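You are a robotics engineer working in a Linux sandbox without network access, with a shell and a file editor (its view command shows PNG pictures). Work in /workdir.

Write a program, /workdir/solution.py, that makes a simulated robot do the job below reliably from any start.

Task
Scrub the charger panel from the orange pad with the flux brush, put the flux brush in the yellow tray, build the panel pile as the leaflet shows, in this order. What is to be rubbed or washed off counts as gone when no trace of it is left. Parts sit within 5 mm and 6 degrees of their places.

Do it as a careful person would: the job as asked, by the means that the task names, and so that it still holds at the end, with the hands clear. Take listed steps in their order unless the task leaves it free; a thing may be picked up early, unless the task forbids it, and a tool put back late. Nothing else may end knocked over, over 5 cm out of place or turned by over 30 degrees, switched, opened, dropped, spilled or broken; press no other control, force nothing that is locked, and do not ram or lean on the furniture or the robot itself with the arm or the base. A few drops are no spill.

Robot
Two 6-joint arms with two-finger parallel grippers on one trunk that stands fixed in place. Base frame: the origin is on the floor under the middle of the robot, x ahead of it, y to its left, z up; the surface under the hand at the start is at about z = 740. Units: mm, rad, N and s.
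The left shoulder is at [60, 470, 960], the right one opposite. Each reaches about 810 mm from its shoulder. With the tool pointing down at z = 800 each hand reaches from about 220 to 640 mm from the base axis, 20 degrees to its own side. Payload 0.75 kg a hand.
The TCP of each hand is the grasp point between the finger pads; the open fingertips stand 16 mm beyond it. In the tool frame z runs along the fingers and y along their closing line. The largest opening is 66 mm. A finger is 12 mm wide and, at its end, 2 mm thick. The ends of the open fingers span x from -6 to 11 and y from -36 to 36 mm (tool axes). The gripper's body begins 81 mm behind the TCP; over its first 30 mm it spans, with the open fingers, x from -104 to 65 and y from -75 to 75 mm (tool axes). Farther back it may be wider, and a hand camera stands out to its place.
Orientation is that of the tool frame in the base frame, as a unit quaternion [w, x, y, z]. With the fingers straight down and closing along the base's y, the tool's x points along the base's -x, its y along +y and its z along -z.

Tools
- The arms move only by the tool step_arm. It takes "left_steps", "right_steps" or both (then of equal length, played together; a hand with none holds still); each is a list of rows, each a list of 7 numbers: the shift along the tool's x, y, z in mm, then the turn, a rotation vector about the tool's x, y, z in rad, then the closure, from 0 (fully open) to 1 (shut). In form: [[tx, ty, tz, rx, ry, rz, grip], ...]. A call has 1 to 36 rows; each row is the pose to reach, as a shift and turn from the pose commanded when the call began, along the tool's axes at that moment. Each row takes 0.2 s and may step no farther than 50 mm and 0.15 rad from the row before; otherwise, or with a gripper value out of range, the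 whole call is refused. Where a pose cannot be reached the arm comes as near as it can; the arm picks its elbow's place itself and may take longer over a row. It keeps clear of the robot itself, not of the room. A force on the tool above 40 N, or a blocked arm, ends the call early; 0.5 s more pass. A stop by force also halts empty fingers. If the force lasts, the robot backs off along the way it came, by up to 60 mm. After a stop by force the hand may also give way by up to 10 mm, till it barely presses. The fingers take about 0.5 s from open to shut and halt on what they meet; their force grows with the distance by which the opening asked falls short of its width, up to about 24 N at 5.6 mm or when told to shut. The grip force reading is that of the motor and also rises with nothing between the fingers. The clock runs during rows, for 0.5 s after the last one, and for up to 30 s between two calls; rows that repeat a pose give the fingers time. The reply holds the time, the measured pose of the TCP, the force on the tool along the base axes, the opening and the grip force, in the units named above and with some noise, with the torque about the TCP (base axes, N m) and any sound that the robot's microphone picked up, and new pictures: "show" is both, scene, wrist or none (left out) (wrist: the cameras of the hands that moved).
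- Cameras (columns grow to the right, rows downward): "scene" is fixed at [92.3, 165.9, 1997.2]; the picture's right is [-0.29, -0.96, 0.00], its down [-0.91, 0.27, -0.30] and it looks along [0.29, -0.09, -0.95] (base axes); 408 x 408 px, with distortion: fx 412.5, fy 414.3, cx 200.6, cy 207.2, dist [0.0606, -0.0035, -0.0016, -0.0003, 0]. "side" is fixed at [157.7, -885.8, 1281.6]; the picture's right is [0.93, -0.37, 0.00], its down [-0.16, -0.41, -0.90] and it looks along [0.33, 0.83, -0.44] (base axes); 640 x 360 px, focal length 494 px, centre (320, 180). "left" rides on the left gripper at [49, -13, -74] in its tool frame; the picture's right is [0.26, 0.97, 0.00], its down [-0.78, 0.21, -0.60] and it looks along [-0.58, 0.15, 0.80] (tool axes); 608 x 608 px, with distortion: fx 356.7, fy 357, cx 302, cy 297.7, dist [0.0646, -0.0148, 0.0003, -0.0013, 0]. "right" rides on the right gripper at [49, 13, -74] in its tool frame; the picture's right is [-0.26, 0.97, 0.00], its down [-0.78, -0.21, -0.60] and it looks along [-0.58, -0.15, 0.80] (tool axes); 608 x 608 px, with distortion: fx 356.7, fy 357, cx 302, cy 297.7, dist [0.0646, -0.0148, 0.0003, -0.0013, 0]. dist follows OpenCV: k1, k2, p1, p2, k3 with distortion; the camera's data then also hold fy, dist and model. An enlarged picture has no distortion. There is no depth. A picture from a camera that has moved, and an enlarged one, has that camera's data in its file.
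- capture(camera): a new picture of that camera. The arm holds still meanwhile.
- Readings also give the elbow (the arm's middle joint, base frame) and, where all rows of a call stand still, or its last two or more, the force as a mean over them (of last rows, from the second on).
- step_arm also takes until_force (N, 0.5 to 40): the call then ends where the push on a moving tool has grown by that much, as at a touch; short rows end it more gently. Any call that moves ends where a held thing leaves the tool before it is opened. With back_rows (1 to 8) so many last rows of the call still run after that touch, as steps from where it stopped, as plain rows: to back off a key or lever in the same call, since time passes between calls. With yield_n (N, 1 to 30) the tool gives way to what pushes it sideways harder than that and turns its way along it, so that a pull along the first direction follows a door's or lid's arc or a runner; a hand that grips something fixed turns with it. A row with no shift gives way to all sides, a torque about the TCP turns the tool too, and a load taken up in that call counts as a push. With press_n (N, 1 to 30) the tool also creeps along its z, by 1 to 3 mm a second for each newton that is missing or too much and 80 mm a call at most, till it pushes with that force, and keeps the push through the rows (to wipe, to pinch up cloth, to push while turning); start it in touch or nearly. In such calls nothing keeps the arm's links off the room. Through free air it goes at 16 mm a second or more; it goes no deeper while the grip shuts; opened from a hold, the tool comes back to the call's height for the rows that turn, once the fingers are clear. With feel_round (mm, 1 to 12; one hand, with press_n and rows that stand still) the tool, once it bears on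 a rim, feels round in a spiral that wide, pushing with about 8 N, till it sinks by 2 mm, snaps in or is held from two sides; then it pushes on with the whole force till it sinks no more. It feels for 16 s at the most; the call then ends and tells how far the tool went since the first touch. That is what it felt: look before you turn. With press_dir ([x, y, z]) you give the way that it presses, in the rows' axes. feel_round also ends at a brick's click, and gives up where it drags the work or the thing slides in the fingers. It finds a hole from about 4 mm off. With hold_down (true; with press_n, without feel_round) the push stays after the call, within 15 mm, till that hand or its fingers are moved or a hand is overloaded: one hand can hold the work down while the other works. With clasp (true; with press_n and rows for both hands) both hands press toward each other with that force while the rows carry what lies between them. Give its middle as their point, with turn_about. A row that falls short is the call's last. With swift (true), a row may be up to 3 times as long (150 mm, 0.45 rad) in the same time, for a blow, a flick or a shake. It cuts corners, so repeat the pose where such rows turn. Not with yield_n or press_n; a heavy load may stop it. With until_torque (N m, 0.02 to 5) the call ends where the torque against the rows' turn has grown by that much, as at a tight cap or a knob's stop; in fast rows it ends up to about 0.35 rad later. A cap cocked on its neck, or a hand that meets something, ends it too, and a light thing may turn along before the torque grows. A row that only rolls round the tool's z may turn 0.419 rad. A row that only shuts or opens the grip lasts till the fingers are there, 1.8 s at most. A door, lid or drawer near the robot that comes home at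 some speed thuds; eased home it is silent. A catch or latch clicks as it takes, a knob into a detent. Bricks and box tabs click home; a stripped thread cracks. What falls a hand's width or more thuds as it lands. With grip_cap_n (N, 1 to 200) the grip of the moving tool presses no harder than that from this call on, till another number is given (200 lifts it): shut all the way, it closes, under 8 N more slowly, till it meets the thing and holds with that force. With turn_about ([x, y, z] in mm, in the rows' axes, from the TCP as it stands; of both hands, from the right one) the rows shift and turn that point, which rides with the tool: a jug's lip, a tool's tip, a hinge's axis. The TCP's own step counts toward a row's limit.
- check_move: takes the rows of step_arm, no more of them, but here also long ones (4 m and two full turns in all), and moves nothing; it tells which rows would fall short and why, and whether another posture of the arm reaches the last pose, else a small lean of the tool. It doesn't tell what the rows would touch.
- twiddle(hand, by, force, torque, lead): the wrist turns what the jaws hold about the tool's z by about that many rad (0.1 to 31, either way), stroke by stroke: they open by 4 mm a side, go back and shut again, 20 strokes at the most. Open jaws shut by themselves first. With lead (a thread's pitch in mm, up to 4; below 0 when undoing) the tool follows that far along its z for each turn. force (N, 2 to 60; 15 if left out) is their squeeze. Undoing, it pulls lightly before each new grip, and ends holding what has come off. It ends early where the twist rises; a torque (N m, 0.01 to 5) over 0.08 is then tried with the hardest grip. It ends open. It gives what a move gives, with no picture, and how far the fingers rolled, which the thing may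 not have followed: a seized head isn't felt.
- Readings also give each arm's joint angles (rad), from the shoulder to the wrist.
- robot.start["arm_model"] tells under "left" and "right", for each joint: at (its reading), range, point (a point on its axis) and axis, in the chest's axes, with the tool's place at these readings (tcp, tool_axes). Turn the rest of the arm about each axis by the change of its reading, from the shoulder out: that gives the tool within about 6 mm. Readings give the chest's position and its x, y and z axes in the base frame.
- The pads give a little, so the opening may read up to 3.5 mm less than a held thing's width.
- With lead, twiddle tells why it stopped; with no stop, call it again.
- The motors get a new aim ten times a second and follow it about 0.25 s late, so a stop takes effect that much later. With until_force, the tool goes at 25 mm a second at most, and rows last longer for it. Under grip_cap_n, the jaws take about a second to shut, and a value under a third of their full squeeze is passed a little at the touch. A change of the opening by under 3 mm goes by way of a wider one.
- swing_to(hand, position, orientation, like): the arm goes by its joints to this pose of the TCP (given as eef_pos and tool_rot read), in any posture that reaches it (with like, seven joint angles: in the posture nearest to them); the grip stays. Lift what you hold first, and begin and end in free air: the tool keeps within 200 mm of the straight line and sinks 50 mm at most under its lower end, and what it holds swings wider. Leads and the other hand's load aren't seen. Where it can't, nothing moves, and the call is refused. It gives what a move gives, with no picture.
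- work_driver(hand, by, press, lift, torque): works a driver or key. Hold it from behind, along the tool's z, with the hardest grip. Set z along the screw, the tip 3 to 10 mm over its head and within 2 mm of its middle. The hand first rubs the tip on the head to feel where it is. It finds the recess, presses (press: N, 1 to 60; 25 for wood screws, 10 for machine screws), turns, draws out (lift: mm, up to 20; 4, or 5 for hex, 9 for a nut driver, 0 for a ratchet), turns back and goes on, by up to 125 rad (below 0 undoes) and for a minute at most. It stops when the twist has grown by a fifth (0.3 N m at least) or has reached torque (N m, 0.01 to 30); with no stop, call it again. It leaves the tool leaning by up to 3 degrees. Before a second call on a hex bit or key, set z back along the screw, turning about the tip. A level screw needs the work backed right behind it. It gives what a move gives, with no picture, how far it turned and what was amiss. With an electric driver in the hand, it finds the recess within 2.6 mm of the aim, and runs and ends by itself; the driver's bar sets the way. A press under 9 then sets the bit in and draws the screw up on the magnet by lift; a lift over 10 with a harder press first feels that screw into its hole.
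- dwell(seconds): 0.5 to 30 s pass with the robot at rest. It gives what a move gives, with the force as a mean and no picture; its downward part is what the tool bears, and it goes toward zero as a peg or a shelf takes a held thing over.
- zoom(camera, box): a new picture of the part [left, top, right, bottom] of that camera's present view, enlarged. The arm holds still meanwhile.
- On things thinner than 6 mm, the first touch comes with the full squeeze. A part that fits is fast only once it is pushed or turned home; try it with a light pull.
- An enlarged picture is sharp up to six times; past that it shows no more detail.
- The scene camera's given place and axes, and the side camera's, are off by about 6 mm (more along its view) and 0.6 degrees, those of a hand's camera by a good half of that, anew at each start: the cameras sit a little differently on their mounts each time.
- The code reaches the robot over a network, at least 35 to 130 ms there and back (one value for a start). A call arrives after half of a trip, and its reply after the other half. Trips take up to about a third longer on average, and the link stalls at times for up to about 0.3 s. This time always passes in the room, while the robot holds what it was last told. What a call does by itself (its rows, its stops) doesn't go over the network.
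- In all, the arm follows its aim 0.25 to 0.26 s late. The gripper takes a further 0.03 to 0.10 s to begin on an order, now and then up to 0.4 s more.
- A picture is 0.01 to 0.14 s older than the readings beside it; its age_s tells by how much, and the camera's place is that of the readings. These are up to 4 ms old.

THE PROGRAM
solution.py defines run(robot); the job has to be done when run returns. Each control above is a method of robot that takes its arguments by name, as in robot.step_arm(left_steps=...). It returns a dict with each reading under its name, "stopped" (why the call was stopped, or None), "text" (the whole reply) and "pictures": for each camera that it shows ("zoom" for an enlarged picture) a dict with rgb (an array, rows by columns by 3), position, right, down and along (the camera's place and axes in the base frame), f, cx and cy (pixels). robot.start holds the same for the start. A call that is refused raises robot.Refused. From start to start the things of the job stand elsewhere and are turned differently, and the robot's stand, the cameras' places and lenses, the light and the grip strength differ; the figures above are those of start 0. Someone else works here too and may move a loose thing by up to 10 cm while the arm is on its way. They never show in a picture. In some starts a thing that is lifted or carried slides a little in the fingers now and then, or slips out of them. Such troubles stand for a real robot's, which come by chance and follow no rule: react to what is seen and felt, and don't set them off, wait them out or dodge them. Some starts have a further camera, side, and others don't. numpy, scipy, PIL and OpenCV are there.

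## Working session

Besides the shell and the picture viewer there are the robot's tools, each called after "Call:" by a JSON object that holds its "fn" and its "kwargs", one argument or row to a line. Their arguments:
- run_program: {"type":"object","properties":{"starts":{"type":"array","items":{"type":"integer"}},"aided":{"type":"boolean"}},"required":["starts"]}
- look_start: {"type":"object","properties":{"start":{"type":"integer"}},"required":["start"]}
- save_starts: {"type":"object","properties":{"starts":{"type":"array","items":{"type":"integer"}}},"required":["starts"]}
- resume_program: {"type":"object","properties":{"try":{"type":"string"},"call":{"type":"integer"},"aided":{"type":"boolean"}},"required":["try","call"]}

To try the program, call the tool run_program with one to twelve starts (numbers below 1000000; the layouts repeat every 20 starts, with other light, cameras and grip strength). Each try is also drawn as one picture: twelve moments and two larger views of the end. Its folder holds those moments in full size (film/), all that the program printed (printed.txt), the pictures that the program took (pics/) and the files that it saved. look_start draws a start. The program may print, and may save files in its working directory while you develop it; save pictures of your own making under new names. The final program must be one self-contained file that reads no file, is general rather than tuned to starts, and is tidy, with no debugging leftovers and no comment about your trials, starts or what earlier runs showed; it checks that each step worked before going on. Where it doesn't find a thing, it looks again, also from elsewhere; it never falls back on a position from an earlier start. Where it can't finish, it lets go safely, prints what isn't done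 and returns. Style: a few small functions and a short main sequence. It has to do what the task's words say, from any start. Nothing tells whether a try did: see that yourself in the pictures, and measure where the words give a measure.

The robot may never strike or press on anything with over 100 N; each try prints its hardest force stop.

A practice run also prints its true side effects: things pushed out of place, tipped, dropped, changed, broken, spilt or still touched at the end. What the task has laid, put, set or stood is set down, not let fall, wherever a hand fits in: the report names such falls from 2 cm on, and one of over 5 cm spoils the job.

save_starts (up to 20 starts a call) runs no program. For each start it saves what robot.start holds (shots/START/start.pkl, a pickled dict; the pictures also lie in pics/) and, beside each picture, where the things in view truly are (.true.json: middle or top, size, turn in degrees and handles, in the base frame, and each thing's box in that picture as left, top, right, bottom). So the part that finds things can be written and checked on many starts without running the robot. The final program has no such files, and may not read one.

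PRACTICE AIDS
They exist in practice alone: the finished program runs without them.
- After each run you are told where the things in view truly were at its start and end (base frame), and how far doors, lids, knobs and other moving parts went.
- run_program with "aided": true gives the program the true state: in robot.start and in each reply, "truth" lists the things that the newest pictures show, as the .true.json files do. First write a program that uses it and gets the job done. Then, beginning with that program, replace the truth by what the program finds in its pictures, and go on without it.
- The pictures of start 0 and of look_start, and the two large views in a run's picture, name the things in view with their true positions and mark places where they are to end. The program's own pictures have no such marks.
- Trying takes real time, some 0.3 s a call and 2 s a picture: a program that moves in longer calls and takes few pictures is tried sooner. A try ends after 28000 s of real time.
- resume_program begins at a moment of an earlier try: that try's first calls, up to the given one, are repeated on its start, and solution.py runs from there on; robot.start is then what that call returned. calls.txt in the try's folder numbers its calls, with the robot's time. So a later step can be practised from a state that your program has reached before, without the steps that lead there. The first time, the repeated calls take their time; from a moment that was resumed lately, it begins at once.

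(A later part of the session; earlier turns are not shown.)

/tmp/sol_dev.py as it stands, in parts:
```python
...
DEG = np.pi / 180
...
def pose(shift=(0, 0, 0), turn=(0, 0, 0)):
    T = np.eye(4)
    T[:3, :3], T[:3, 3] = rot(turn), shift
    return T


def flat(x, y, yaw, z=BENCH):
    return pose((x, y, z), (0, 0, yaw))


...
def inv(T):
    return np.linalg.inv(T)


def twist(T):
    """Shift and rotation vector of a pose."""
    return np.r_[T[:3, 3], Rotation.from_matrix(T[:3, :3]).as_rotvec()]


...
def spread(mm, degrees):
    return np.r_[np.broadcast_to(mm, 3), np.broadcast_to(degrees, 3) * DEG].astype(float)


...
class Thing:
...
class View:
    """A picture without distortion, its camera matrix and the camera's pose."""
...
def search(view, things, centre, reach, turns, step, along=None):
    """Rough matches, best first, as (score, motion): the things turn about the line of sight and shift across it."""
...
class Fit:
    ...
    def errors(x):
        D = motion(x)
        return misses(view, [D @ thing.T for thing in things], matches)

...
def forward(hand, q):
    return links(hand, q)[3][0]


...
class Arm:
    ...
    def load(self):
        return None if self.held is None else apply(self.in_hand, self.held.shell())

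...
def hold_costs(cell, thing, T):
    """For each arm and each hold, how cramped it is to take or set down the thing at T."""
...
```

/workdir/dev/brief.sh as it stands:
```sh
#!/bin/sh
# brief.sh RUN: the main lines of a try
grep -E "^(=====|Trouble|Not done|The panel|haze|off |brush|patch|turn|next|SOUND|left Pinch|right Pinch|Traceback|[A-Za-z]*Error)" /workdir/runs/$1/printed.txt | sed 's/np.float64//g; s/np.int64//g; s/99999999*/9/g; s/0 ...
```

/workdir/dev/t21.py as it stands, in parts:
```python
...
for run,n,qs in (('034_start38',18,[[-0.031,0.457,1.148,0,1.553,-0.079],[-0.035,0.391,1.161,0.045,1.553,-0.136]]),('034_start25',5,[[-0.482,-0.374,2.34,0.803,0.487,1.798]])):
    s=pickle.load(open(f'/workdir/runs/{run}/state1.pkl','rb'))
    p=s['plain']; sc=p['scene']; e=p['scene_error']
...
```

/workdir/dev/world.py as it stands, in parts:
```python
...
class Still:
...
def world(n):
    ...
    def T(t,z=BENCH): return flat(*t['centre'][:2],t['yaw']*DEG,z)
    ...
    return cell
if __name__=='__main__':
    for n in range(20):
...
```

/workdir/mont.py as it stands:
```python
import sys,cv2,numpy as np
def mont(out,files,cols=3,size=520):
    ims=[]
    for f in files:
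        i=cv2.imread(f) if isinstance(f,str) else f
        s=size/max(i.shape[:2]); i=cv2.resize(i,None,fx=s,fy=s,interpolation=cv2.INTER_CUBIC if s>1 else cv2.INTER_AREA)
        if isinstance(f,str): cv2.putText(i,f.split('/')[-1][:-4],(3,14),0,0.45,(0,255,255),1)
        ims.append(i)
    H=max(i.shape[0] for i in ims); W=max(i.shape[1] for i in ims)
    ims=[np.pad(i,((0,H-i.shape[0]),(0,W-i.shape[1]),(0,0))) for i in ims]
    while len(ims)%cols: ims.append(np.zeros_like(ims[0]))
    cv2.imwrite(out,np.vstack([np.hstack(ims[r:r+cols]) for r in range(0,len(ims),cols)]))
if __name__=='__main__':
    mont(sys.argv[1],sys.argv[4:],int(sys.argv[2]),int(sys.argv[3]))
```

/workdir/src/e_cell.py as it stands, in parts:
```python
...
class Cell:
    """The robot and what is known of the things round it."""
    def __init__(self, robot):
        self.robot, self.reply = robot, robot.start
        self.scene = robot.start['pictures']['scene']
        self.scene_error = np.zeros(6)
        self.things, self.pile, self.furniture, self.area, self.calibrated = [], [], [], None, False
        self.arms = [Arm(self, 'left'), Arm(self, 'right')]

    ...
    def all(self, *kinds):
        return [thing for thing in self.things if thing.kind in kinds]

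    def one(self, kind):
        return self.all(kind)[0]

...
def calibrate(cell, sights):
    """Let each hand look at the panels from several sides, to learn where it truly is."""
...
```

```bash
cd /workdir/dev; grep -n -B6 -A3 "Trouble: the carrier" ../runs/035_start27/printed.txt ../runs/035_start29/printed.txt ../runs/035_start41/printed.txt | cut -d- -f2- | cut -c1-150; python - <<'E' | grep -v "bench end"
import sys; sys.path.insert(0,'/workdir/dev')
from world import *
c=world(7); car=c.one('carrier'); p=[p for p in c.all('panel') if p.T[2,2]>0][0]
c.things=[car,p,c.one('pad'),c.one('holder')]
for yaw in (-100,-90,-80):
  print('yaw',yaw)
  for y in range(120,-121,-40):
    row=[]
    for x in range(560,701,10):
        car.T=flat(x,y,yaw*DEG); k=np.isfinite(hold_costs(c,p,car.T@pose((0,45,6)))).sum(1); row.append(f'{k[0]:2d}/{k[1]:<2d}')
    print(f'{y:5d}',' '.join(row))
E
```

```text
75-landed t=357 off [ 2.  -0.6  0.7  0.2 -0.2 -0.6] F [-5.9, -3.7, 6.7]
76-   then t=357 off [ 2.  -0.6  0.7  0.2 -0.2 -0.6] F [-5.9, -3.7, 6.7]
77-width 22.8
78-look 40 panel 12/17 [-0.4 -0.7  1.   0.   0.2  0.3]
79-look 41 carrier 12/28 [ 1.  -5.2 -0.  -0.  -0.   0. ]
80-look 42 carrier 0/0 [0. 0. 0. 0. 0. 0.]
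../runs/035_start27/printed.txt:81:Trouble: the carrier is not where it was.
82-look 43 carrier 17/46 [ 1.6 -5.2  0.  -0.  -0.  -0.2]
83-look 44 holder 100/103 [ 0.5 -0.1  0.  -0.   0.   0.2]
84-look 45 tray 24/28 [-0.  0. -0.  0.  0.  0.]
-
139-left Pinch(point=(-22, 93, 0), inward=(0, -1, 0), span=172, sink=2, angle=np.float64(0.0), side=-1) 20.0 28.0
140-look 69 separator 22/22 [-1.4 -0.2 -0.1  0.4  0.   0.6]
141-at sheet t=474 off [-1.   0.5  0.5  0.1 -0.  -0.1] F [0.7, 0.5, 5.5]
142-width 1.5
143-look 70 carrier 8/15 [-1.1  0.3 -0.  -0.   0.   0.6]
144-look 71 carrier 8/14 [-5.3 -2.1 -2.4  0.8  1.1  0.2]
../runs/035_start29/printed.txt:145:Trouble: the carrier is not where it was.
146-look 72 carrier 43/46 [-0.1  0.   0.   0.  -0.  -0. ]
147-look 73 holder 56/70 [-0.1 -0.3 -0.   0.   0.   0.8]
148-look 74 tray 25/27 [ 0.1 -0.  -0.   0.   0.   0. ]
-
271-left Pinch(point=(0, 93, 0), inward=(0, -1, 0), span=172, sink=2, angle=np.float64(0.0), side=-1) 14.999999999999998 22.0
272-look 132 separator 16/16 [ 0.2  3.1 -0.2  0.6  0.   0.1]
273-at sheet t=811 off [ 1.  -0.7  0.7 -0.1 -0.1  0.3] F [-2.4, 0.2, 2.3]
274-width 1.4
275-look 133 carrier 11/22 [0.1 0.7 0.  0.  0.  0. ]
276-look 134 carrier 0/0 [0. 0. 0. 0. 0. 0.]
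../runs/035_start41/printed.txt:277:Trouble: the carrier is not where it was.
278-look 135 carrier 45/46 [-0.  0.  0. -0.  0. -0.]
279-look 136 holder 35/45 [-0.1  0.4 -0.   0.   0.  -0.1]
280-look 137 tray 28/28 [ 0.  0. -0.  0.  0.  0.]
yaw -100
  120 29/0  28/0  25/0  24/0  22/0  18/0  16/0  12/0   9/0   6/0   3/0   2/0   0/0   0/0   0/0 
   80 23/0  20/0  18/0  16/0  12/0  10/0   6/0   4/0   2/0   1/0   0/0   0/0   0/0   0/0   0/0 
   40 15/0  10/0   9/0   7/0   4/0   2/0   1/0   0/0   0/0   0/0   0/0   0/0   0/0   0/0   0/0 
    0  4/2   4/2   2/0   0/0   0/0   0/0   0/0   0/0   0/0   0/0   0/0   0/0   0/0   0/0   0/0 
  -40  0/11  0/7   0/4   0/3   0/2   0/1   0/0   0/0   0/0   0/0   0/0   0/0   0/0   0/0   0/0 
  -80  0/27  0/17  0/13  0/10  0/9   0/5   0/3   0/2   0/1   0/0   0/0   0/0   0/0   0/0   0/0 
 -120  0/40  0/33  0/31  0/22  0/16  0/11  0/11  0/9   0/5   0/3   0/2   0/1   0/0   0/0   0/0 
yaw -90
  120 32/0  27/0  23/0  21/0  19/0  16/0  13/0  10/0   8/0   4/0   4/0   2/0   0/0   0/0   0/0 
   80 20/0  17/0  14/0  13/0  11/0   8/0   5/0   4/0   2/0   0/0   0/0   0/0   0/0   0/0   0/0 
   40 12/0   9/0   6/0   5/0   4/0   2/0   0/0   0/0   0/0   0/0   0/0   0/0   0/0   0/0   0/0 
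    0  4/3   2/2   0/1   0/0   0/0   0/0   0/0   0/0   0/0   0/0   0/0   0/0   0/0   0/0   0/0 
  -40  0/11  0/9   0/6   0/4   0/2   0/2   0/1   0/0   0/0   0/0   0/0   0/0   0/0   0/0   0/0 
  -80  0/20  0/17  0/14  0/12  0/10  0/7   0/5   0/2   0/2   0/1   0/0   0/0   0/0   0/0   0/0 
 -120  0/38  0/30  0/24  0/20  0/18  0/15  0/13  0/8   0/7   0/4   0/2   0/1   0/0   0/0   0/0 
yaw -80
  120 37/0  35/0  29/0  21/0  14/0  14/0  12/0   8/0   6/0   4/0   3/0   0/0   0/0   0/0   0/0 
   80 26/0  17/0  14/0  12/0   7/0   6/0   5/0   4/0   1/0   0/0   0/0   0/0   0/0   0/0   0/0 
   40  9/0   7/0   6/0   4/0   2/0   0/0   0/0   0/0   0/0   0/0   0/0   0/0   0/0   0/0   0/0 
    0  2/5   0/2   0/1   0/1   0/0   0/0   0/0   0/0   0/0   0/0   0/0   0/0   0/0   0/0   0/0 
  -40  0/13  0/10  0/7   0/5   0/4   0/2   0/1   0/0   0/0   0/0   0/0   0/0   0/0   0/0   0/0 
  -80  0/23  0/21  0/16  0/15  0/12  0/7   0/6   0/4   0/1   0/1   0/0   0/0   0/0   0/0   0/0 
 -120  0/31  0/29  0/27  0/23  0/23  0/18  0/14  0/10  0/9   0/4   0/4   0/1   0/0   0/0   0/0 
```

```bash
cd /workdir; sed -n 1,30p runs/035_start29/printed.txt | cut -c1-120; dev/brief.sh 035_start29 150 | sed -n '/step 5/,/step 8/p'; echo; dev/brief.sh 035_start41 150 | grep -B4 -A8 "slipped"; grep -B12 -A14 "slipped" runs/035_start41/printed.txt | cut -c1-120
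```

```text
===== step 0 t=0.0 calls=0 cpu=1 wall=20:58:08
look 1 carrier 44/46 [0. 0. 0. 0. 0. 0.]
look 2 tray 26/28 [0. 0. 0. 0. 0. 0.]
look 3 pad 84/87 [0. 0. 0. 0. 0. 0.]
look 4 panel 79/79 [0. 0. 0. 0. 0. 0.]
look 5 panel 79/79 [0. 0. 0. 0. 0. 0.]
look 6 panel 79/79 [0. 0. 0. 0. 0. 0.]
look 7 panel 79/79 [0. 0. 0. 0. 0. 0.]
look 8 panel 79/79 [0. 0. 0. 0. 0. 0.]
look 9 brush 44/44 [0. 0. 0. 0. 0. 0.]
look 10 holder 80/95 [0. 0. 0. 0. 0. 0.]
look 11 leaflet 24/34 [0. 0. 0. 0. 0. 0.]
bench end 440.5475570287404 75.0
Trouble: the left hand could not be calibrated.
look 12 carrier 44/46 [0. 0. 0. 0. 0. 0.]
look 13 tray 25/27 [0. 0. 0. 0. 0. 0.]
look 14 pad 84/87 [0. 0. 0. 0. 0. 0.]
look 15 panel 79/79 [0. 0. 0. 0. 0. 0.]
look 16 panel 79/79 [0. 0. 0. 0. 0. 0.]
look 17 panel 79/79 [0. 0. 0. 0. 0. 0.]
look 18 panel 79/79 [0. 0. 0. 0. 0. 0.]
look 19 panel 79/79 [0. 0. 0. 0. 0. 0.]
look 20 brush 44/44 [0. 0. 0. 0. 0. 0.]
look 21 holder 79/95 [0. 0. 0. 0. 0. 0.]
look 22 leaflet 24/34 [0. 0. 0. 0. 0. 0.]
bench end 441.32984846184246 74.0
bench end 462.4726211806762 79.0
===== step 1 t=160.1 calls=78 cpu=46 wall=21:01:41
brush 3.141592653589793 right 1.3962634015954636
look 23 brush 25/25 [ 0.6 -0.4 -0.1 -0.   0.   1.2]
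===== step 5 t=518.2 calls=286 cpu=71 wall=21:10:13
next move [406.6 218.4 740. -0. -0. -1.4] ['left', 14, '']
off carrier [ 0. 0. 0. -0. 0. 0.]
off panel [-0.09 43.13 26.2 -0. -0. -0.03]
next move [ 355.4 -277.6 740. 0. 0. -1.5] ['right', 3, '']
off carrier [ 0. 0. 0. 0. -0. -0.]
off panel [ -1. -42.18 26.2 -0. -0. 0.93]
off panel [-0.07 43.02 26.2 -0. -0. 0.01]
===== step 6 t=599.1 calls=344 cpu=80 wall=21:12:10
left Pinch(point=(0, 93, 0), inward=(0, -1, 0), span=172, sink=2, angle=(0.0), side=-1) 20.0 22.0
off carrier [-0. -0. 0. -0. 0. -0.]
off separator [ 0.18 0.78 45.4 180. -0.36 -0. ]
===== step 7 t=637.0 calls=369 cpu=83 wall=21:13:03
next move [270.5 282.8 740. -0. -0. -1.6] ['left', 22, '']
Trouble: the left arm stopped: stopped in row 8 (left hand): the held thing left the tool; the commanded pose is now the measured one.
next move [278.2 294.5 740. 0. 0. -1.5] ['left', 18, '']
off carrier [ 0. 0. 0. -0. 0. -0.]
off panel [-0.15 45.51 46.4 -0. 0. -0.22]
next turn_over [299.9 -2.2 762.6 2.4 2. -0. ] ['left', '', '', '', '', '']
turn left Pinch(point=(80, -32, 0.8), inward=(-1, 0, 0), span=160, sink=0, angle=0.0, side=1) 35.0 [301.01 -2.51 745. -0. 0. 1.33] 20.0 29.96
off carrier [ 0. 0. 0. 0. -0. 0.]
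off panel [-0.15 45.5 46.4 -0. 0. -0.23]
next move [300. -6.8 745. -0. 0. 1.3] ['right', 6, '']
off carrier [-0. -0. -0. 0. -0. -0.]
off panel [ -3.03 -43.72 46.4 -0. -0. -0.09]
off panel [-0.14 45.39 46.4 -0. 0. -0.25]
===== step 8 t=810.5 calls=482 cpu=105 wall=21:17:12

next move [640.8 44.8 766.2 0. -0. -1.5] ['left', 18, '']
off carrier [ 0. 0. 0. 0. -0. 0.]
off panel [ 0.06 46.04 26.2 -0. -0. -0.3 ]
next move [ 480.6 -179.8 740. -0. 0. -1.6] ['right', 18, '']
Trouble: the panel has slipped out of the fingers.
next move [ 474.1 -180.9 740.1 0. -0. -1.6] ['right', 18, '']
off carrier [0. 0. 0. 0. 0. 0.]
off panel [ 1.43 -44.87 26.2 0. -0. -0.21]
off panel [ 0.06 46.07 26.2 -0. 0. -0.33]
===== step 6 t=799.8 calls=477 cpu=75 wall=21:15:50
left Pinch(point=(0, 93, 0), inward=(0, -1, 0), span=172, sink=2, angle=(0.0), side=-1) 14.98 22.0
Trouble: the carrier is not where it was.
off carrier [ 0. 0. 0. -0. -0. 0.]
landed t=716 off [-0.1  0.   1.7 -0.1 -0.3  0. ] F [-15.6, 14.4, 4.2]
   then t=716 off [-0.1  0.   1.7 -0.1 -0.3  0. ] F [-15.6, 14.4, 4.2]
look 108 carrier 45/46 [-0.1 -0.   0.  -0.   0.   0. ]
off carrier [ 0.  0.  0.  0. -0.  0.]
look 109 panel 79/79 [ 0.9 -0.1 -0.  -0.   0.  -0.3]
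off panel [ 0.06 46.04 26.2  -0.   -0.   -0.3 ]
next move [ 480.6 -179.8  740.    -0.     0.    -1.6] ['right', 18, '']
look 110 panel 71/71 [-0.4  0.8 -0.8  0.1  0.1  0.3]
look 111 panel 48/49 [-0.   0.9  0.9 -0.1 -0.3  0.1]
landed t=742 off [-1.  -0.1 -0.   0.3  0.1 -0.2] F [-5.0, -4.7, 6.4]
   then t=742 off [-1.  -0.1 -0.   0.3  0.1 -0.2] F [-5.0, -4.7, 6.4]
width 22.9
Trouble: the panel has slipped out of the fingers.
look 112 carrier 45/46 [-0.1 -0.   0.  -0.   0.   0. ]
look 113 holder 60/68 [-0.2  0.2 -0.   0.  -0.  -0.4]
look 114 tray 28/28 [-0. -0. -0.  0.  0.  0.]
look 115 pad 28/28 [ 0.6 -0.3  0.  -0.  -0.  -1.6]
look 116 panel 59/59 [ 0.2 -0.1 -0.   0.  -0.   0.1]
look 117 panel 79/79 [-0.   0.1  0.  -0.  -0.   0.1]
look 118 panel 79/79 [-6.  -2.7  0.   0.  -0.  -0.4]
look 119 panel 79/79 [-0.1  0.   0.   0.   0.   0. ]
look 120 brush 42/44 [ 0.1 -0.2 -0.  -0.   0.  -0. ]
next move [ 474.1 -180.9  740.1    0.    -0.    -1.6] ['right', 18, '']
look 121 panel 71/71 [ 0.3  0.9 -0.5  0.2  0.3  0.3]
look 122 panel 50/51 [-1.2 -0.2 -0.4 -0.2 -0.1  0. ]
landed t=768 off [ 0.4 -0.5  2.  -0.1 -0.1  0.3] F [-4.8, -6.0, 6.3]
   then t=768 off [ 0.4 -0.5  2.  -0.1 -0.1  0.3] F [-4.8, -6.0, 6.3]
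```

```bash
cd /workdir; grep -h "^off panel" runs/03[3-5]_*/printed.txt | tr -d '[]' | awk '{k=sprintf("%.2f %.2f",$3,$4); printf "%s %s %s %s\n",$3,$4,$5,$8}' | python -c "
import sys,numpy as np
a=np.array([list(map(float,l.split())) for l in sys.stdin]); a=a[(abs(abs(a[:,1])-45)<6)]
for s in (1,-1):
    b=a[np.sign(a[:,1])==s]; print(s,len(b),'x',b[:,0].mean().round(2),b[:,0].std().round(2),'y',b[:,1].mean().round(2),b[:,1].std().round(2),b[:,1].min(),b[:,1].max(),'yaw',b[:,3].std().round(2))
"; grep -c "^next" runs/03[45]_*/printed.txt
```

```text
1 79 x 0.08 0.97 y 45.26 1.16 43.02 48.84 yaw 0.48
-1 33 x 0.16 1.82 y -44.74 1.05 -46.57 -42.18 yaw 0.4
runs/034_start25/printed.txt:8
runs/034_start38/printed.txt:9
runs/034_start39/printed.txt:7
runs/034_start46/printed.txt:12
runs/034_start50/printed.txt:1
runs/034_start51/printed.txt:10
runs/035_start27/printed.txt:2
runs/035_start28/printed.txt:7
runs/035_start29/printed.txt:8
runs/035_start40/printed.txt:8
runs/035_start41/printed.txt:13
runs/035_start42/printed.txt:7
```

```bash
cd /workdir; ls runs/035_start29/pics | grep left | head -24 | tr '\n' ' '; sed -n 1,22p runs/035_start29/log.txt | cut -c1-130; cat runs/035_start29/pics/$(ls runs/035_start29/pics | grep left.json | sed -n 2p) | tr -d '\n ' | cut -c1-600; echo; python mont.py /tmp/a.png 5 400 $(ls runs/035_start29/pics/*left.png | sed -n 2,11p)
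```

```text
000_left.json 000_left.png 024_left.json 024_left.png 028_left.json 028_left.png 030_left.json 030_left.png 033_left.json 033_left.png 039_left.json 039_left.png 065_left.json 065_left.png 069_left.json 069_left.png 072_left.json 072_left.png 074_left.json 074_left.png 078_left.json 078_left.png 122_left.json 122_left.png 4.8 step_arm left n=21 pos=[21.6, 333.4, 1052.1] q=[1.874, -0.82, 0.0, 2.25, -0.019, 1.593, 0.616] F=[-0.8, -2.4, 5.6] w=66.2 []
5.5 swing_to left n=0 pos=[21.1, 333.6, 1052.0] q=[1.88, -0.82, 0.0, 2.25, -0.021, 1.593, 0.621] F=[0.7, -0.2, -0.1] w=66.2 []
10.5 step_arm right n=22 pos=[20.5, -332.4, 1050.5] q=[1.883, -0.808, 0.0, 2.25, -0.023, 1.593, 0.628] F=[-1.4, 3.7, 5.6] w=66.2 [
11.2 swing_to right n=0 pos=[20.5, -332.5, 1050.3] q=[1.883, -0.808, 0.0, 2.25, -0.023, 1.593, 0.628] F=[-0.1, 2.8, -1.1] w=66.2 [
29.9 step_arm left n=13 pos=[350.4, 185.5, 843.7] q=[0.806, 0.532, 0.0, 1.573, -0.068, 1.319, 0.428] F=[-6.3, 8.1, 1.8] w=66.2 []
35.5 step_arm left n=20 pos=[273.4, 205.4, 880.1] q=[1.267, 0.319, 0.0, 1.984, -0.705, 1.295, -1.086] F=[3.1, -10.2, -3.4] w=66.2 
37.5 step_arm left n=7 pos=[257.0, 200.5, 897.0] q=[1.405, 0.258, 0.0, 2.107, -0.895, 1.288, -1.541] F=[1.9, -9.7, -3.8] w=66.2 []
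39.6 step_arm left n=7 pos=[485.1, 162.1, 875.8] q=[0.904, 0.518, 0.0, 1.883, -1.655, 0.806, -1.51] F=[-5.5, 6.1, 3.9] w=66.2 []
43.1 step_arm left n=13 pos=[262.1, 329.8, 899.6] q=[1.059, -0.436, 0.0, 2.777, -1.115, 0.642, -1.009] F=[3.6, -4.8, 0.1] w=66.2 [
48.4 step_arm left n=20 pos=[287.6, 21.7, 896.0] q=[1.098, 0.307, 0.0, 1.826, 0.019, 0.476, 0.169] F=[-3.6, 7.7, 1.0] w=66.2 []
52.9 step_arm left n=20 pos=[322.8, -226.5, 868.3] q=[1.134, 1.049, 0.0, 0.867, 1.147, 0.311, 1.363] F=[-5.6, 10.6, 7.5] w=66.2 []
53.7 step_arm left n=1 pos=[322.3, -227.1, 868.6] q=[1.136, 1.049, 0.0, 0.866, 1.15, 0.309, 1.363] F=[-5.3, 10.5, 8.1] w=66.2 []
59.2 step_arm left n=21 pos=[-1.2, 264.6, 1065.3] q=[1.756, -0.607, 0.0, 2.11, 0.113, 1.457, 0.674] F=[-0.6, -4.8, 2.9] w=66.2 []
60.4 step_arm left n=3 pos=[26.3, 333.4, 1046.9] q=[1.827, -0.808, 0.0, 2.26, -0.01, 1.599, 0.585] F=[-0.1, -3.9, 3.1] w=66.2 []
62.3 step_arm left n=7 pos=[26.4, 334.0, 1047.6] q=[1.834, -0.812, 0.0, 2.258, -0.016, 1.599, 0.593] F=[-1.9, -2.5, 5.8] w=66.2 []
63.0 swing_to left n=0 pos=[26.7, 333.7, 1047.4] q=[1.833, -0.812, 0.0, 2.26, -0.016, 1.597, 0.592] F=[-0.4, -0.3, -4.1] w=66.2 []
65.0 step_arm right n=7 pos=[21.0, -334.1, 1049.9] q=[1.845, -0.806, 0.0, 2.25, 0.003, 1.602, 0.59] F=[-1.6, 4.4, 5.2] w=66.2 []
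65.7 swing_to right n=0 pos=[21.1, -333.9, 1049.8] q=[1.843, -0.806, 0.0, 2.25, 0.005, 1.6, 0.588] F=[-0.9, 1.3, -2.3] w=66.2 []
84.7 step_arm left n=16 pos=[477.7, 191.5, 856.0] q=[0.578, 0.709, 0.0, 1.183, 0.028, 1.365, 0.496] F=[-7.4, 4.5, 2.4] w=66.2 []
90.9 step_arm left n=20 pos=[534.9, 235.7, 858.7] q=[0.702, 0.576, 0.0, 1.627, -1.007, 0.852, -0.906] F=[10.2, -9.7, -4.7] w=66.2 
93.9 step_arm left n=12 pos=[515.9, 190.1, 859.9] q=[0.759, 0.506, 0.0, 1.852, -1.529, 0.588, -1.599] F=[8.0, -9.1, -6.9] w=66.2 [
96.1 step_arm left n=8 pos=[265.4, 291.9, 897.8] q=[1.164, -0.283, 0.0, 2.684, -1.19, 0.691, -1.279] F=[5.1, -6.7, -3.4] w=66.2 []
{"position":[312.7,174.0,923.4],"right":[0.1625,0.9613,0.2227],"down":[0.8695,-0.2461,0.4281],"along":[0.4663,0.1241,-0.8759],"f":356.7,"cx":302.0,"cy":297.7,"fy":357.0,"dist":[0.0646,-0.0148,0.0003,-0.0013,0],"model":"radial","age_s":0.04}
```

View /tmp/a.png

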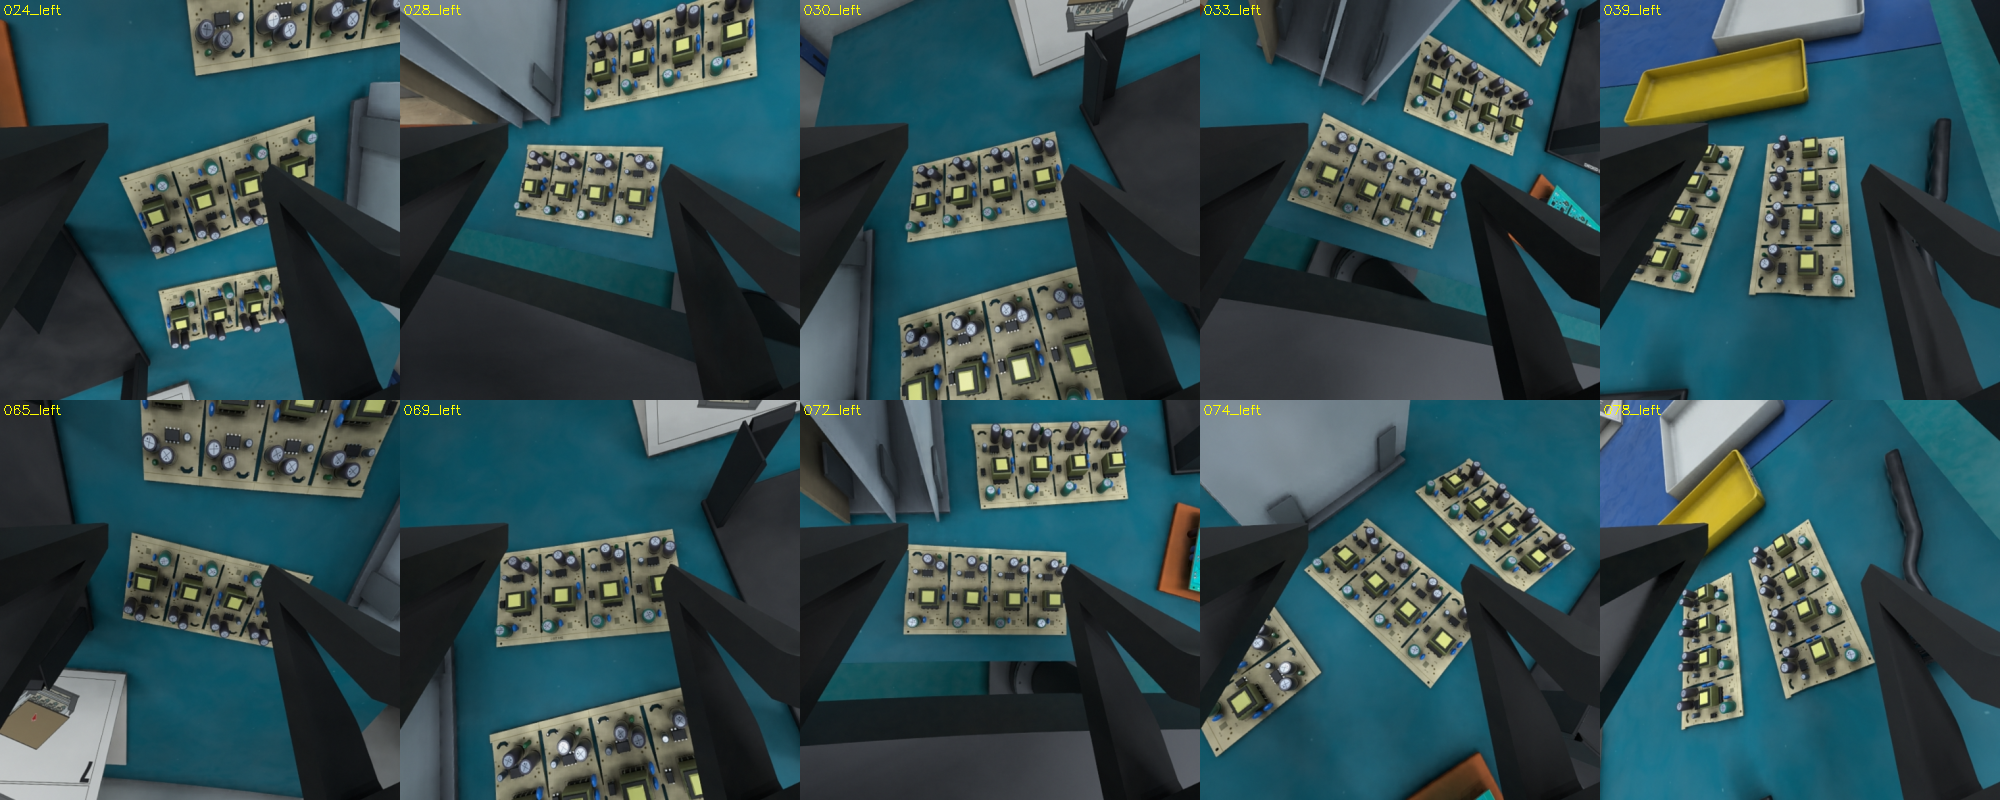

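```bash
cd /workdir/dev; cat > t22.py <<'E'
import sys,re,json,glob; sys.path.insert(0,'/workdir/dev')
from world import *
from PIL import Image
S.DEBUG=lambda *a: None; S.SAY=lambda *a: None
def replay(run,first_look=4,skip=0):
    d=f'/workdir/runs/{run}'; s=pickle.load(open(f'{d}/state0.pkl','rb'))
    class R:
        class Refused(Exception): pass
        start=dict(s['reply'],pictures={k:s['plain']['scene'] for k in('scene','left','right')})
    c=Cell(R); c.reply=dict(R.start)
    for a,x in zip(c.arms,s['arms']): a.mount=x['mount']
    sights=[]
    for k in range(first_look,first_look+5):
        rgb,K,C,hid,kind,T,_=pickle.load(open(f'{d}/look{k:03d}.pkl','rb')); assert kind=='panel'
        t=Thing(kind,T); c.things.append(t); sights.append(([t],View(rgb,K,C,hid)))
    calls=[l.split() for l in open(f'{d}/log.txt')]
    qs=[(l.split()[2],np.array(eval(re.search(r'q=(\[.*?\])',l).group(1)))) for l in open(f'{d}/log.txt')]
    pics={h:sorted(glob.glob(f'{d}/pics/*_{h}.json'))[1+(skip if h=='left' else 0):] for h in('left','right')}
    def capture(camera):
        f=pics[camera].pop(0); p=json.load(open(f)); p['rgb']=np.array(Image.open(f[:-4]+'png').convert('RGB'))
        a=c.arms[camera=='right']
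        q=min([q for h,q in qs if h==camera],key=lambda q:np.linalg.norm((forward(camera,np.delete(q,2))@a.mount)[:3,3]-p['position']))
        c.reply[f'{camera}_joint angles']=q; c.reply[f'{camera}_grip_width']=66
        return dict(pictures={camera:p})
    R.capture=staticmethod(capture)
    S.viewpoints=lambda cell,arm,n:[None]*n; S.find_furniture=lambda c:None
    for a in c.arms: a.travel=lambda q:None; a.park=lambda:None
    f0=S.fit
    def spy(view,things,frame,sigma,*a,**k):
        r=f0(view,things,frame,sigma,*a,**k)
        if len(things)>1: print('  fit',r.good,r.visible,(twist(inv(frame)@r.D@frame)/spread(1,1)).round(1))
        return r
    S.fit=spy; a0=S.adjust
    def adj(*a): a0(*a); print(' adjust',(c.scene_error/spread(1,1)).round(1),(c.arms[0].errors[:6]/DEG).round(1),(c.arms[1].errors[:6]/DEG).round(1))
    S.adjust=adj
    try: S.calibrate(c,sights)
    except Trouble as e: print(e)
    S.fit=f0; S.adjust=a0
    s1=pickle.load(open(f'{d}/state1.pkl','rb')); print('run got',(s1['plain']['scene_error']/spread(1,1)).round(1),[(x['errors'][:6]/DEG).round(1) for x in s1['arms']])
if __name__=='__main__':
    for r in sys.argv[1:]: replay(r)
E
python t22.py 035_start29
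```

```text
  fit 142 142 [16.9 -5.  -3.1 -0.8  2.3  2.3]
 adjust [-0.1  0.1 -0.3 -0.  -0.   0. ] [ 0.1  0.  -0.2  0.5 -0.4 -0.3] [-0. -0. -0. -0. -0. -0.]
  fit 103 187 [11.7 22.   3.1  4.  -3.2 -0.8]
  fit 78 78 [-4.8 10.9 -6.9 -0.5 -3.2  0.8]
 adjust [-3.   2.5  0.4 -0.  -0.2  0.9] [ 0.6  0.  -0.5  2.3 -0.7  0.3] [-0. -0. -0.  0.  0.  0.]
the left hand could not be calibrated
run got [ 3.3 -5.   2.7 -0.1 -0.7 -0.6] [array([-0.7,  0.1,  0.2,  3.3, -1.6, -0.3]), array([-0.1,  0.1,  0.7, -1.1, -0.8, -0.9])]
```

```bash
cd /workdir && wc -l src/* && cat build.sh && cat resume.sh && cat dev/ed.py && cat dev/debug.py
```

```text
   68 src/a_base.py
  161 src/b_models.py
  201 src/c_vision.py
  272 src/d_arm.py
  348 src/e_cell.py
  246 src/f_panels.py
  192 src/g_plates.py
  202 src/h_brush.py
  115 src/i_pile.py
   91 src/j_main.py
 1896 total
#!/bin/sh
# build.sh [extra.py]: join src/*.py (and an experiment) into solution.py
cd /workdir; cat src/[a-z]_*.py $1 > solution.py
#!/bin/sh
# resume.sh RUN STEP [LAST_STEP]: build a program that goes on from a saved step
cd /workdir
cat dev/debug.py > /tmp/x.py
cat >> /tmp/x.py <<EOP
def run(robot):
    cell=load_state(robot,'/workdir/runs/$1/state$2.pkl')
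    steps=[prepare,scrub,put_brush_away]+[add_panels,add_sheet]*3
    for number in range($2,${3:-8}+1):
        STEP(cell,number)
        if not persist(cell,steps[number],${4:-5}): return print('NOT DONE',number)
    STEP(cell,number+1)
EOP
./build.sh /tmp/x.py
python - <<EOP
import pickle
t=pickle.load(open('runs/$1/state$2.pkl','rb'))['reply']['time']; print('time',t)
EOP
grep "step $2 " runs/$1/printed.txt
import os
os.chdir('/workdir/src')
F={k[0]:k for k in os.listdir('.') if k.endswith('.py')}
def sub(k, old, new):
    path=F.get(k,k); s=open(path).read(); assert s.count(old)==1, (path, old, s.count(old)); open(path,'w').write(s.replace(old,new))
def cut(k, start, end, new):
    path=F.get(k,k); s=open(path).read(); i=s.index(start); j=s.index(end,i+1) if end else len(s); open(path,'w').write(s[:i]+new+s[j:])


import pickle, time, traceback
np.set_printoptions(precision=2, suppress=True, linewidth=170)
def truth_errors(cell, truth):
    names={'panel':'charger panel','carrier':'panel carrier','brush':'flux brush','tray':'yellow tray','pad':'orange pad','holder':'sheet holder','separator':'separator sheet','cover':'cardboard cover','leaflet':'leaflet'}
    out=[]
    for t in cell.things:
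        c=[u for u in truth if u['name']==names[t.kind] and 'centre' in u]
        if c:
            u=min(c,key=lambda u:np.linalg.norm(u['centre'][:2]-t.T[:2,3]))
            out.append(f"{t.kind[:4]} {np.round(t.T[:2,3]-u['centre'][:2],1)} {(yaw_of(t.T)/DEG-u['yaw']+180)%360-180:.1f}")
    print('; '.join(out))
def save_state(cell,name='state.pkl'):
    pickle.dump(dict(things=[(t.kind,t.T) for t in cell.things],pile=[cell.things.index(t) for t in cell.pile],
        plain={k:getattr(cell,k) for k in ('furniture','area','calibrated','scene','scene_error')},
        arms=[dict({k:getattr(a,k) for k in ('errors','mount','sent','bias','band','heading','opening','in_hand','width','came_from')},
                   held=cell.things.index(a.held) if a.held else None,hold=a.hold and (type(a.hold).__name__,vars(a.hold))) for a in cell.arms],
        reply={k:v for k,v in cell.reply.items() if k!='pictures'}),open(name,'wb'))
def load_state(robot,path):
    s=pickle.load(open(path,'rb'))
    robot.start.setdefault('pictures',{})
    for k in ('scene','left','right'): robot.start['pictures'].setdefault(k,s['plain']['scene'])
    for k,v in s['reply'].items(): robot.start.setdefault(k,v)
    cell=Cell(robot); cell.things=[Thing(*t) for t in s['things']]; cell.pile=[cell.things[i] for i in s['pile']]
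    for k,v in s['plain'].items(): setattr(cell,k,v)
    for a,d in zip(cell.arms,s['arms']):
        for k,v in d.items(): setattr(a,k,v)
        if a.held is not None: a.held=cell.things[a.held]
        a.hold=globals()[a.hold[0]](**a.hold[1]) if a.hold and a.held else None
    return cell
SHOT=[0]
def overlay(view,things):
    drawn,owner=draw(view,things); im=view.rgb.copy()
    e=cv2.Canny(drawn,60,120)>0; im[e]=(im[e]*0.4+np.array([255,0,255])*0.6); return im
def DEBUG(view,thing,found,cell):
    SHOT[0]+=1
    T=found.D@thing.T; d=np.r_[T[:3,3]-thing.T[:3,3],twist(found.D)[3:]/DEG]
    print(f'look {SHOT[0]} {thing.kind} {found.good}/{found.visible}',d.round(1))
    cv2.imwrite(f'look{SHOT[0]:03d}.jpg',overlay(view,moved([thing],found.D))[...,::-1])
    pickle.dump((view.rgb,view.K,view.C,view.hidden,thing.kind,thing.T,[(t.kind,t.T) for t in cell.things if t is not thing]),open(f'look{SHOT[0]:03d}.pkl','wb'))
def NOTE(text,arm,T):
    print(text,f't={arm.cell.reply["time"]:.0f}','off',np.r_[arm.tool[:3,3]-T[:3,3],twist(arm.tool@inv(T))[3:]/DEG].round(1),'F',arm.reading('force'))
def TRUTH(reply,*names):
    for t in reply.get('truth',[]):
        if 'centre' in t and any(n in t['name'] for n in names): print('   true',t['name'],t['centre'],t['yaw'],t['tilt'],t['foot_top_z'])
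def LOG(arm,q,off):
    print('  err',((arm.q-q)*1000).round(1),'cmd-read',((arm.sent-arm.read_joints()+sag(arm.q))*1000).round(1),'head',arm.heading.astype(int),np.linalg.norm(off[:3]).round(1))
def SNAP(cell,arm):
    SHOT[0]+=1
    r=cell.call('capture',camera=arm.hand); cv2.imwrite(f'look{SHOT[0]:03d}.jpg',r['pictures'][arm.hand]['rgb'][...,::-1]); print('snap',SHOT[0])
LAST={}
_call=Cell.call
def _spy(cell,name,**k):
    r=_call(cell,name,**k); LAST['n']=LAST.get('n',0)+1
    if 'time' in r and name!='zoom':
        h='left' if 'left_steps' in k or k.get('hand',k.get('camera'))=='left' else 'right'
        extra=[l for l in r.get('text','').split('\n') if not l.startswith(('left_','right_','time','chest','left joints','right joints'))]
        open('log.txt','a').write(f"{r['time']} {name} {h} n={len(k.get(h+'_steps',[]))} pos={r[h+'_eef_pos']} q={r[h+'_joint angles']} F={r[h+'_force']} w={r[h+'_grip_width']} {extra}\n")
    if 'truth' in r: LAST['truth']=r['truth']
    if r.get('sound') or 'thud' in r.get('text','') : print('SOUND',r.get('sound'),r['text'][-200:])
    return r
Cell.call=_spy
def TRUE(cell):
    ts=[t for t in LAST.get('truth',[]) if 'centre' in t]
    c=[t for t in ts if t['name']=='panel carrier']
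    if not c: return
    C=flat(*c[0]['centre'][:2],c[0]['yaw']*DEG)
    print('   TRUE carrier',c[0]['centre'],c[0]['yaw'],[(t['name'][:4],apply(inv(C),t['centre']).round(1).tolist(),round(t['yaw']-c[0]['yaw'],1),t['tilt']) for t in ts if t is not c[0] and np.linalg.norm(np.subtract(t['centre'],c[0]['centre'])[:2])<130])
def SAY(*a): print(*a)
def STEP(cell,number):
    print(f'===== step {number} t={cell.reply["time"]} calls={LAST.get("n",0)} cpu={time.process_time():.0f} wall={time.strftime("%H:%M:%S")}'); save_state(cell,f'state{number}.pkl')
```

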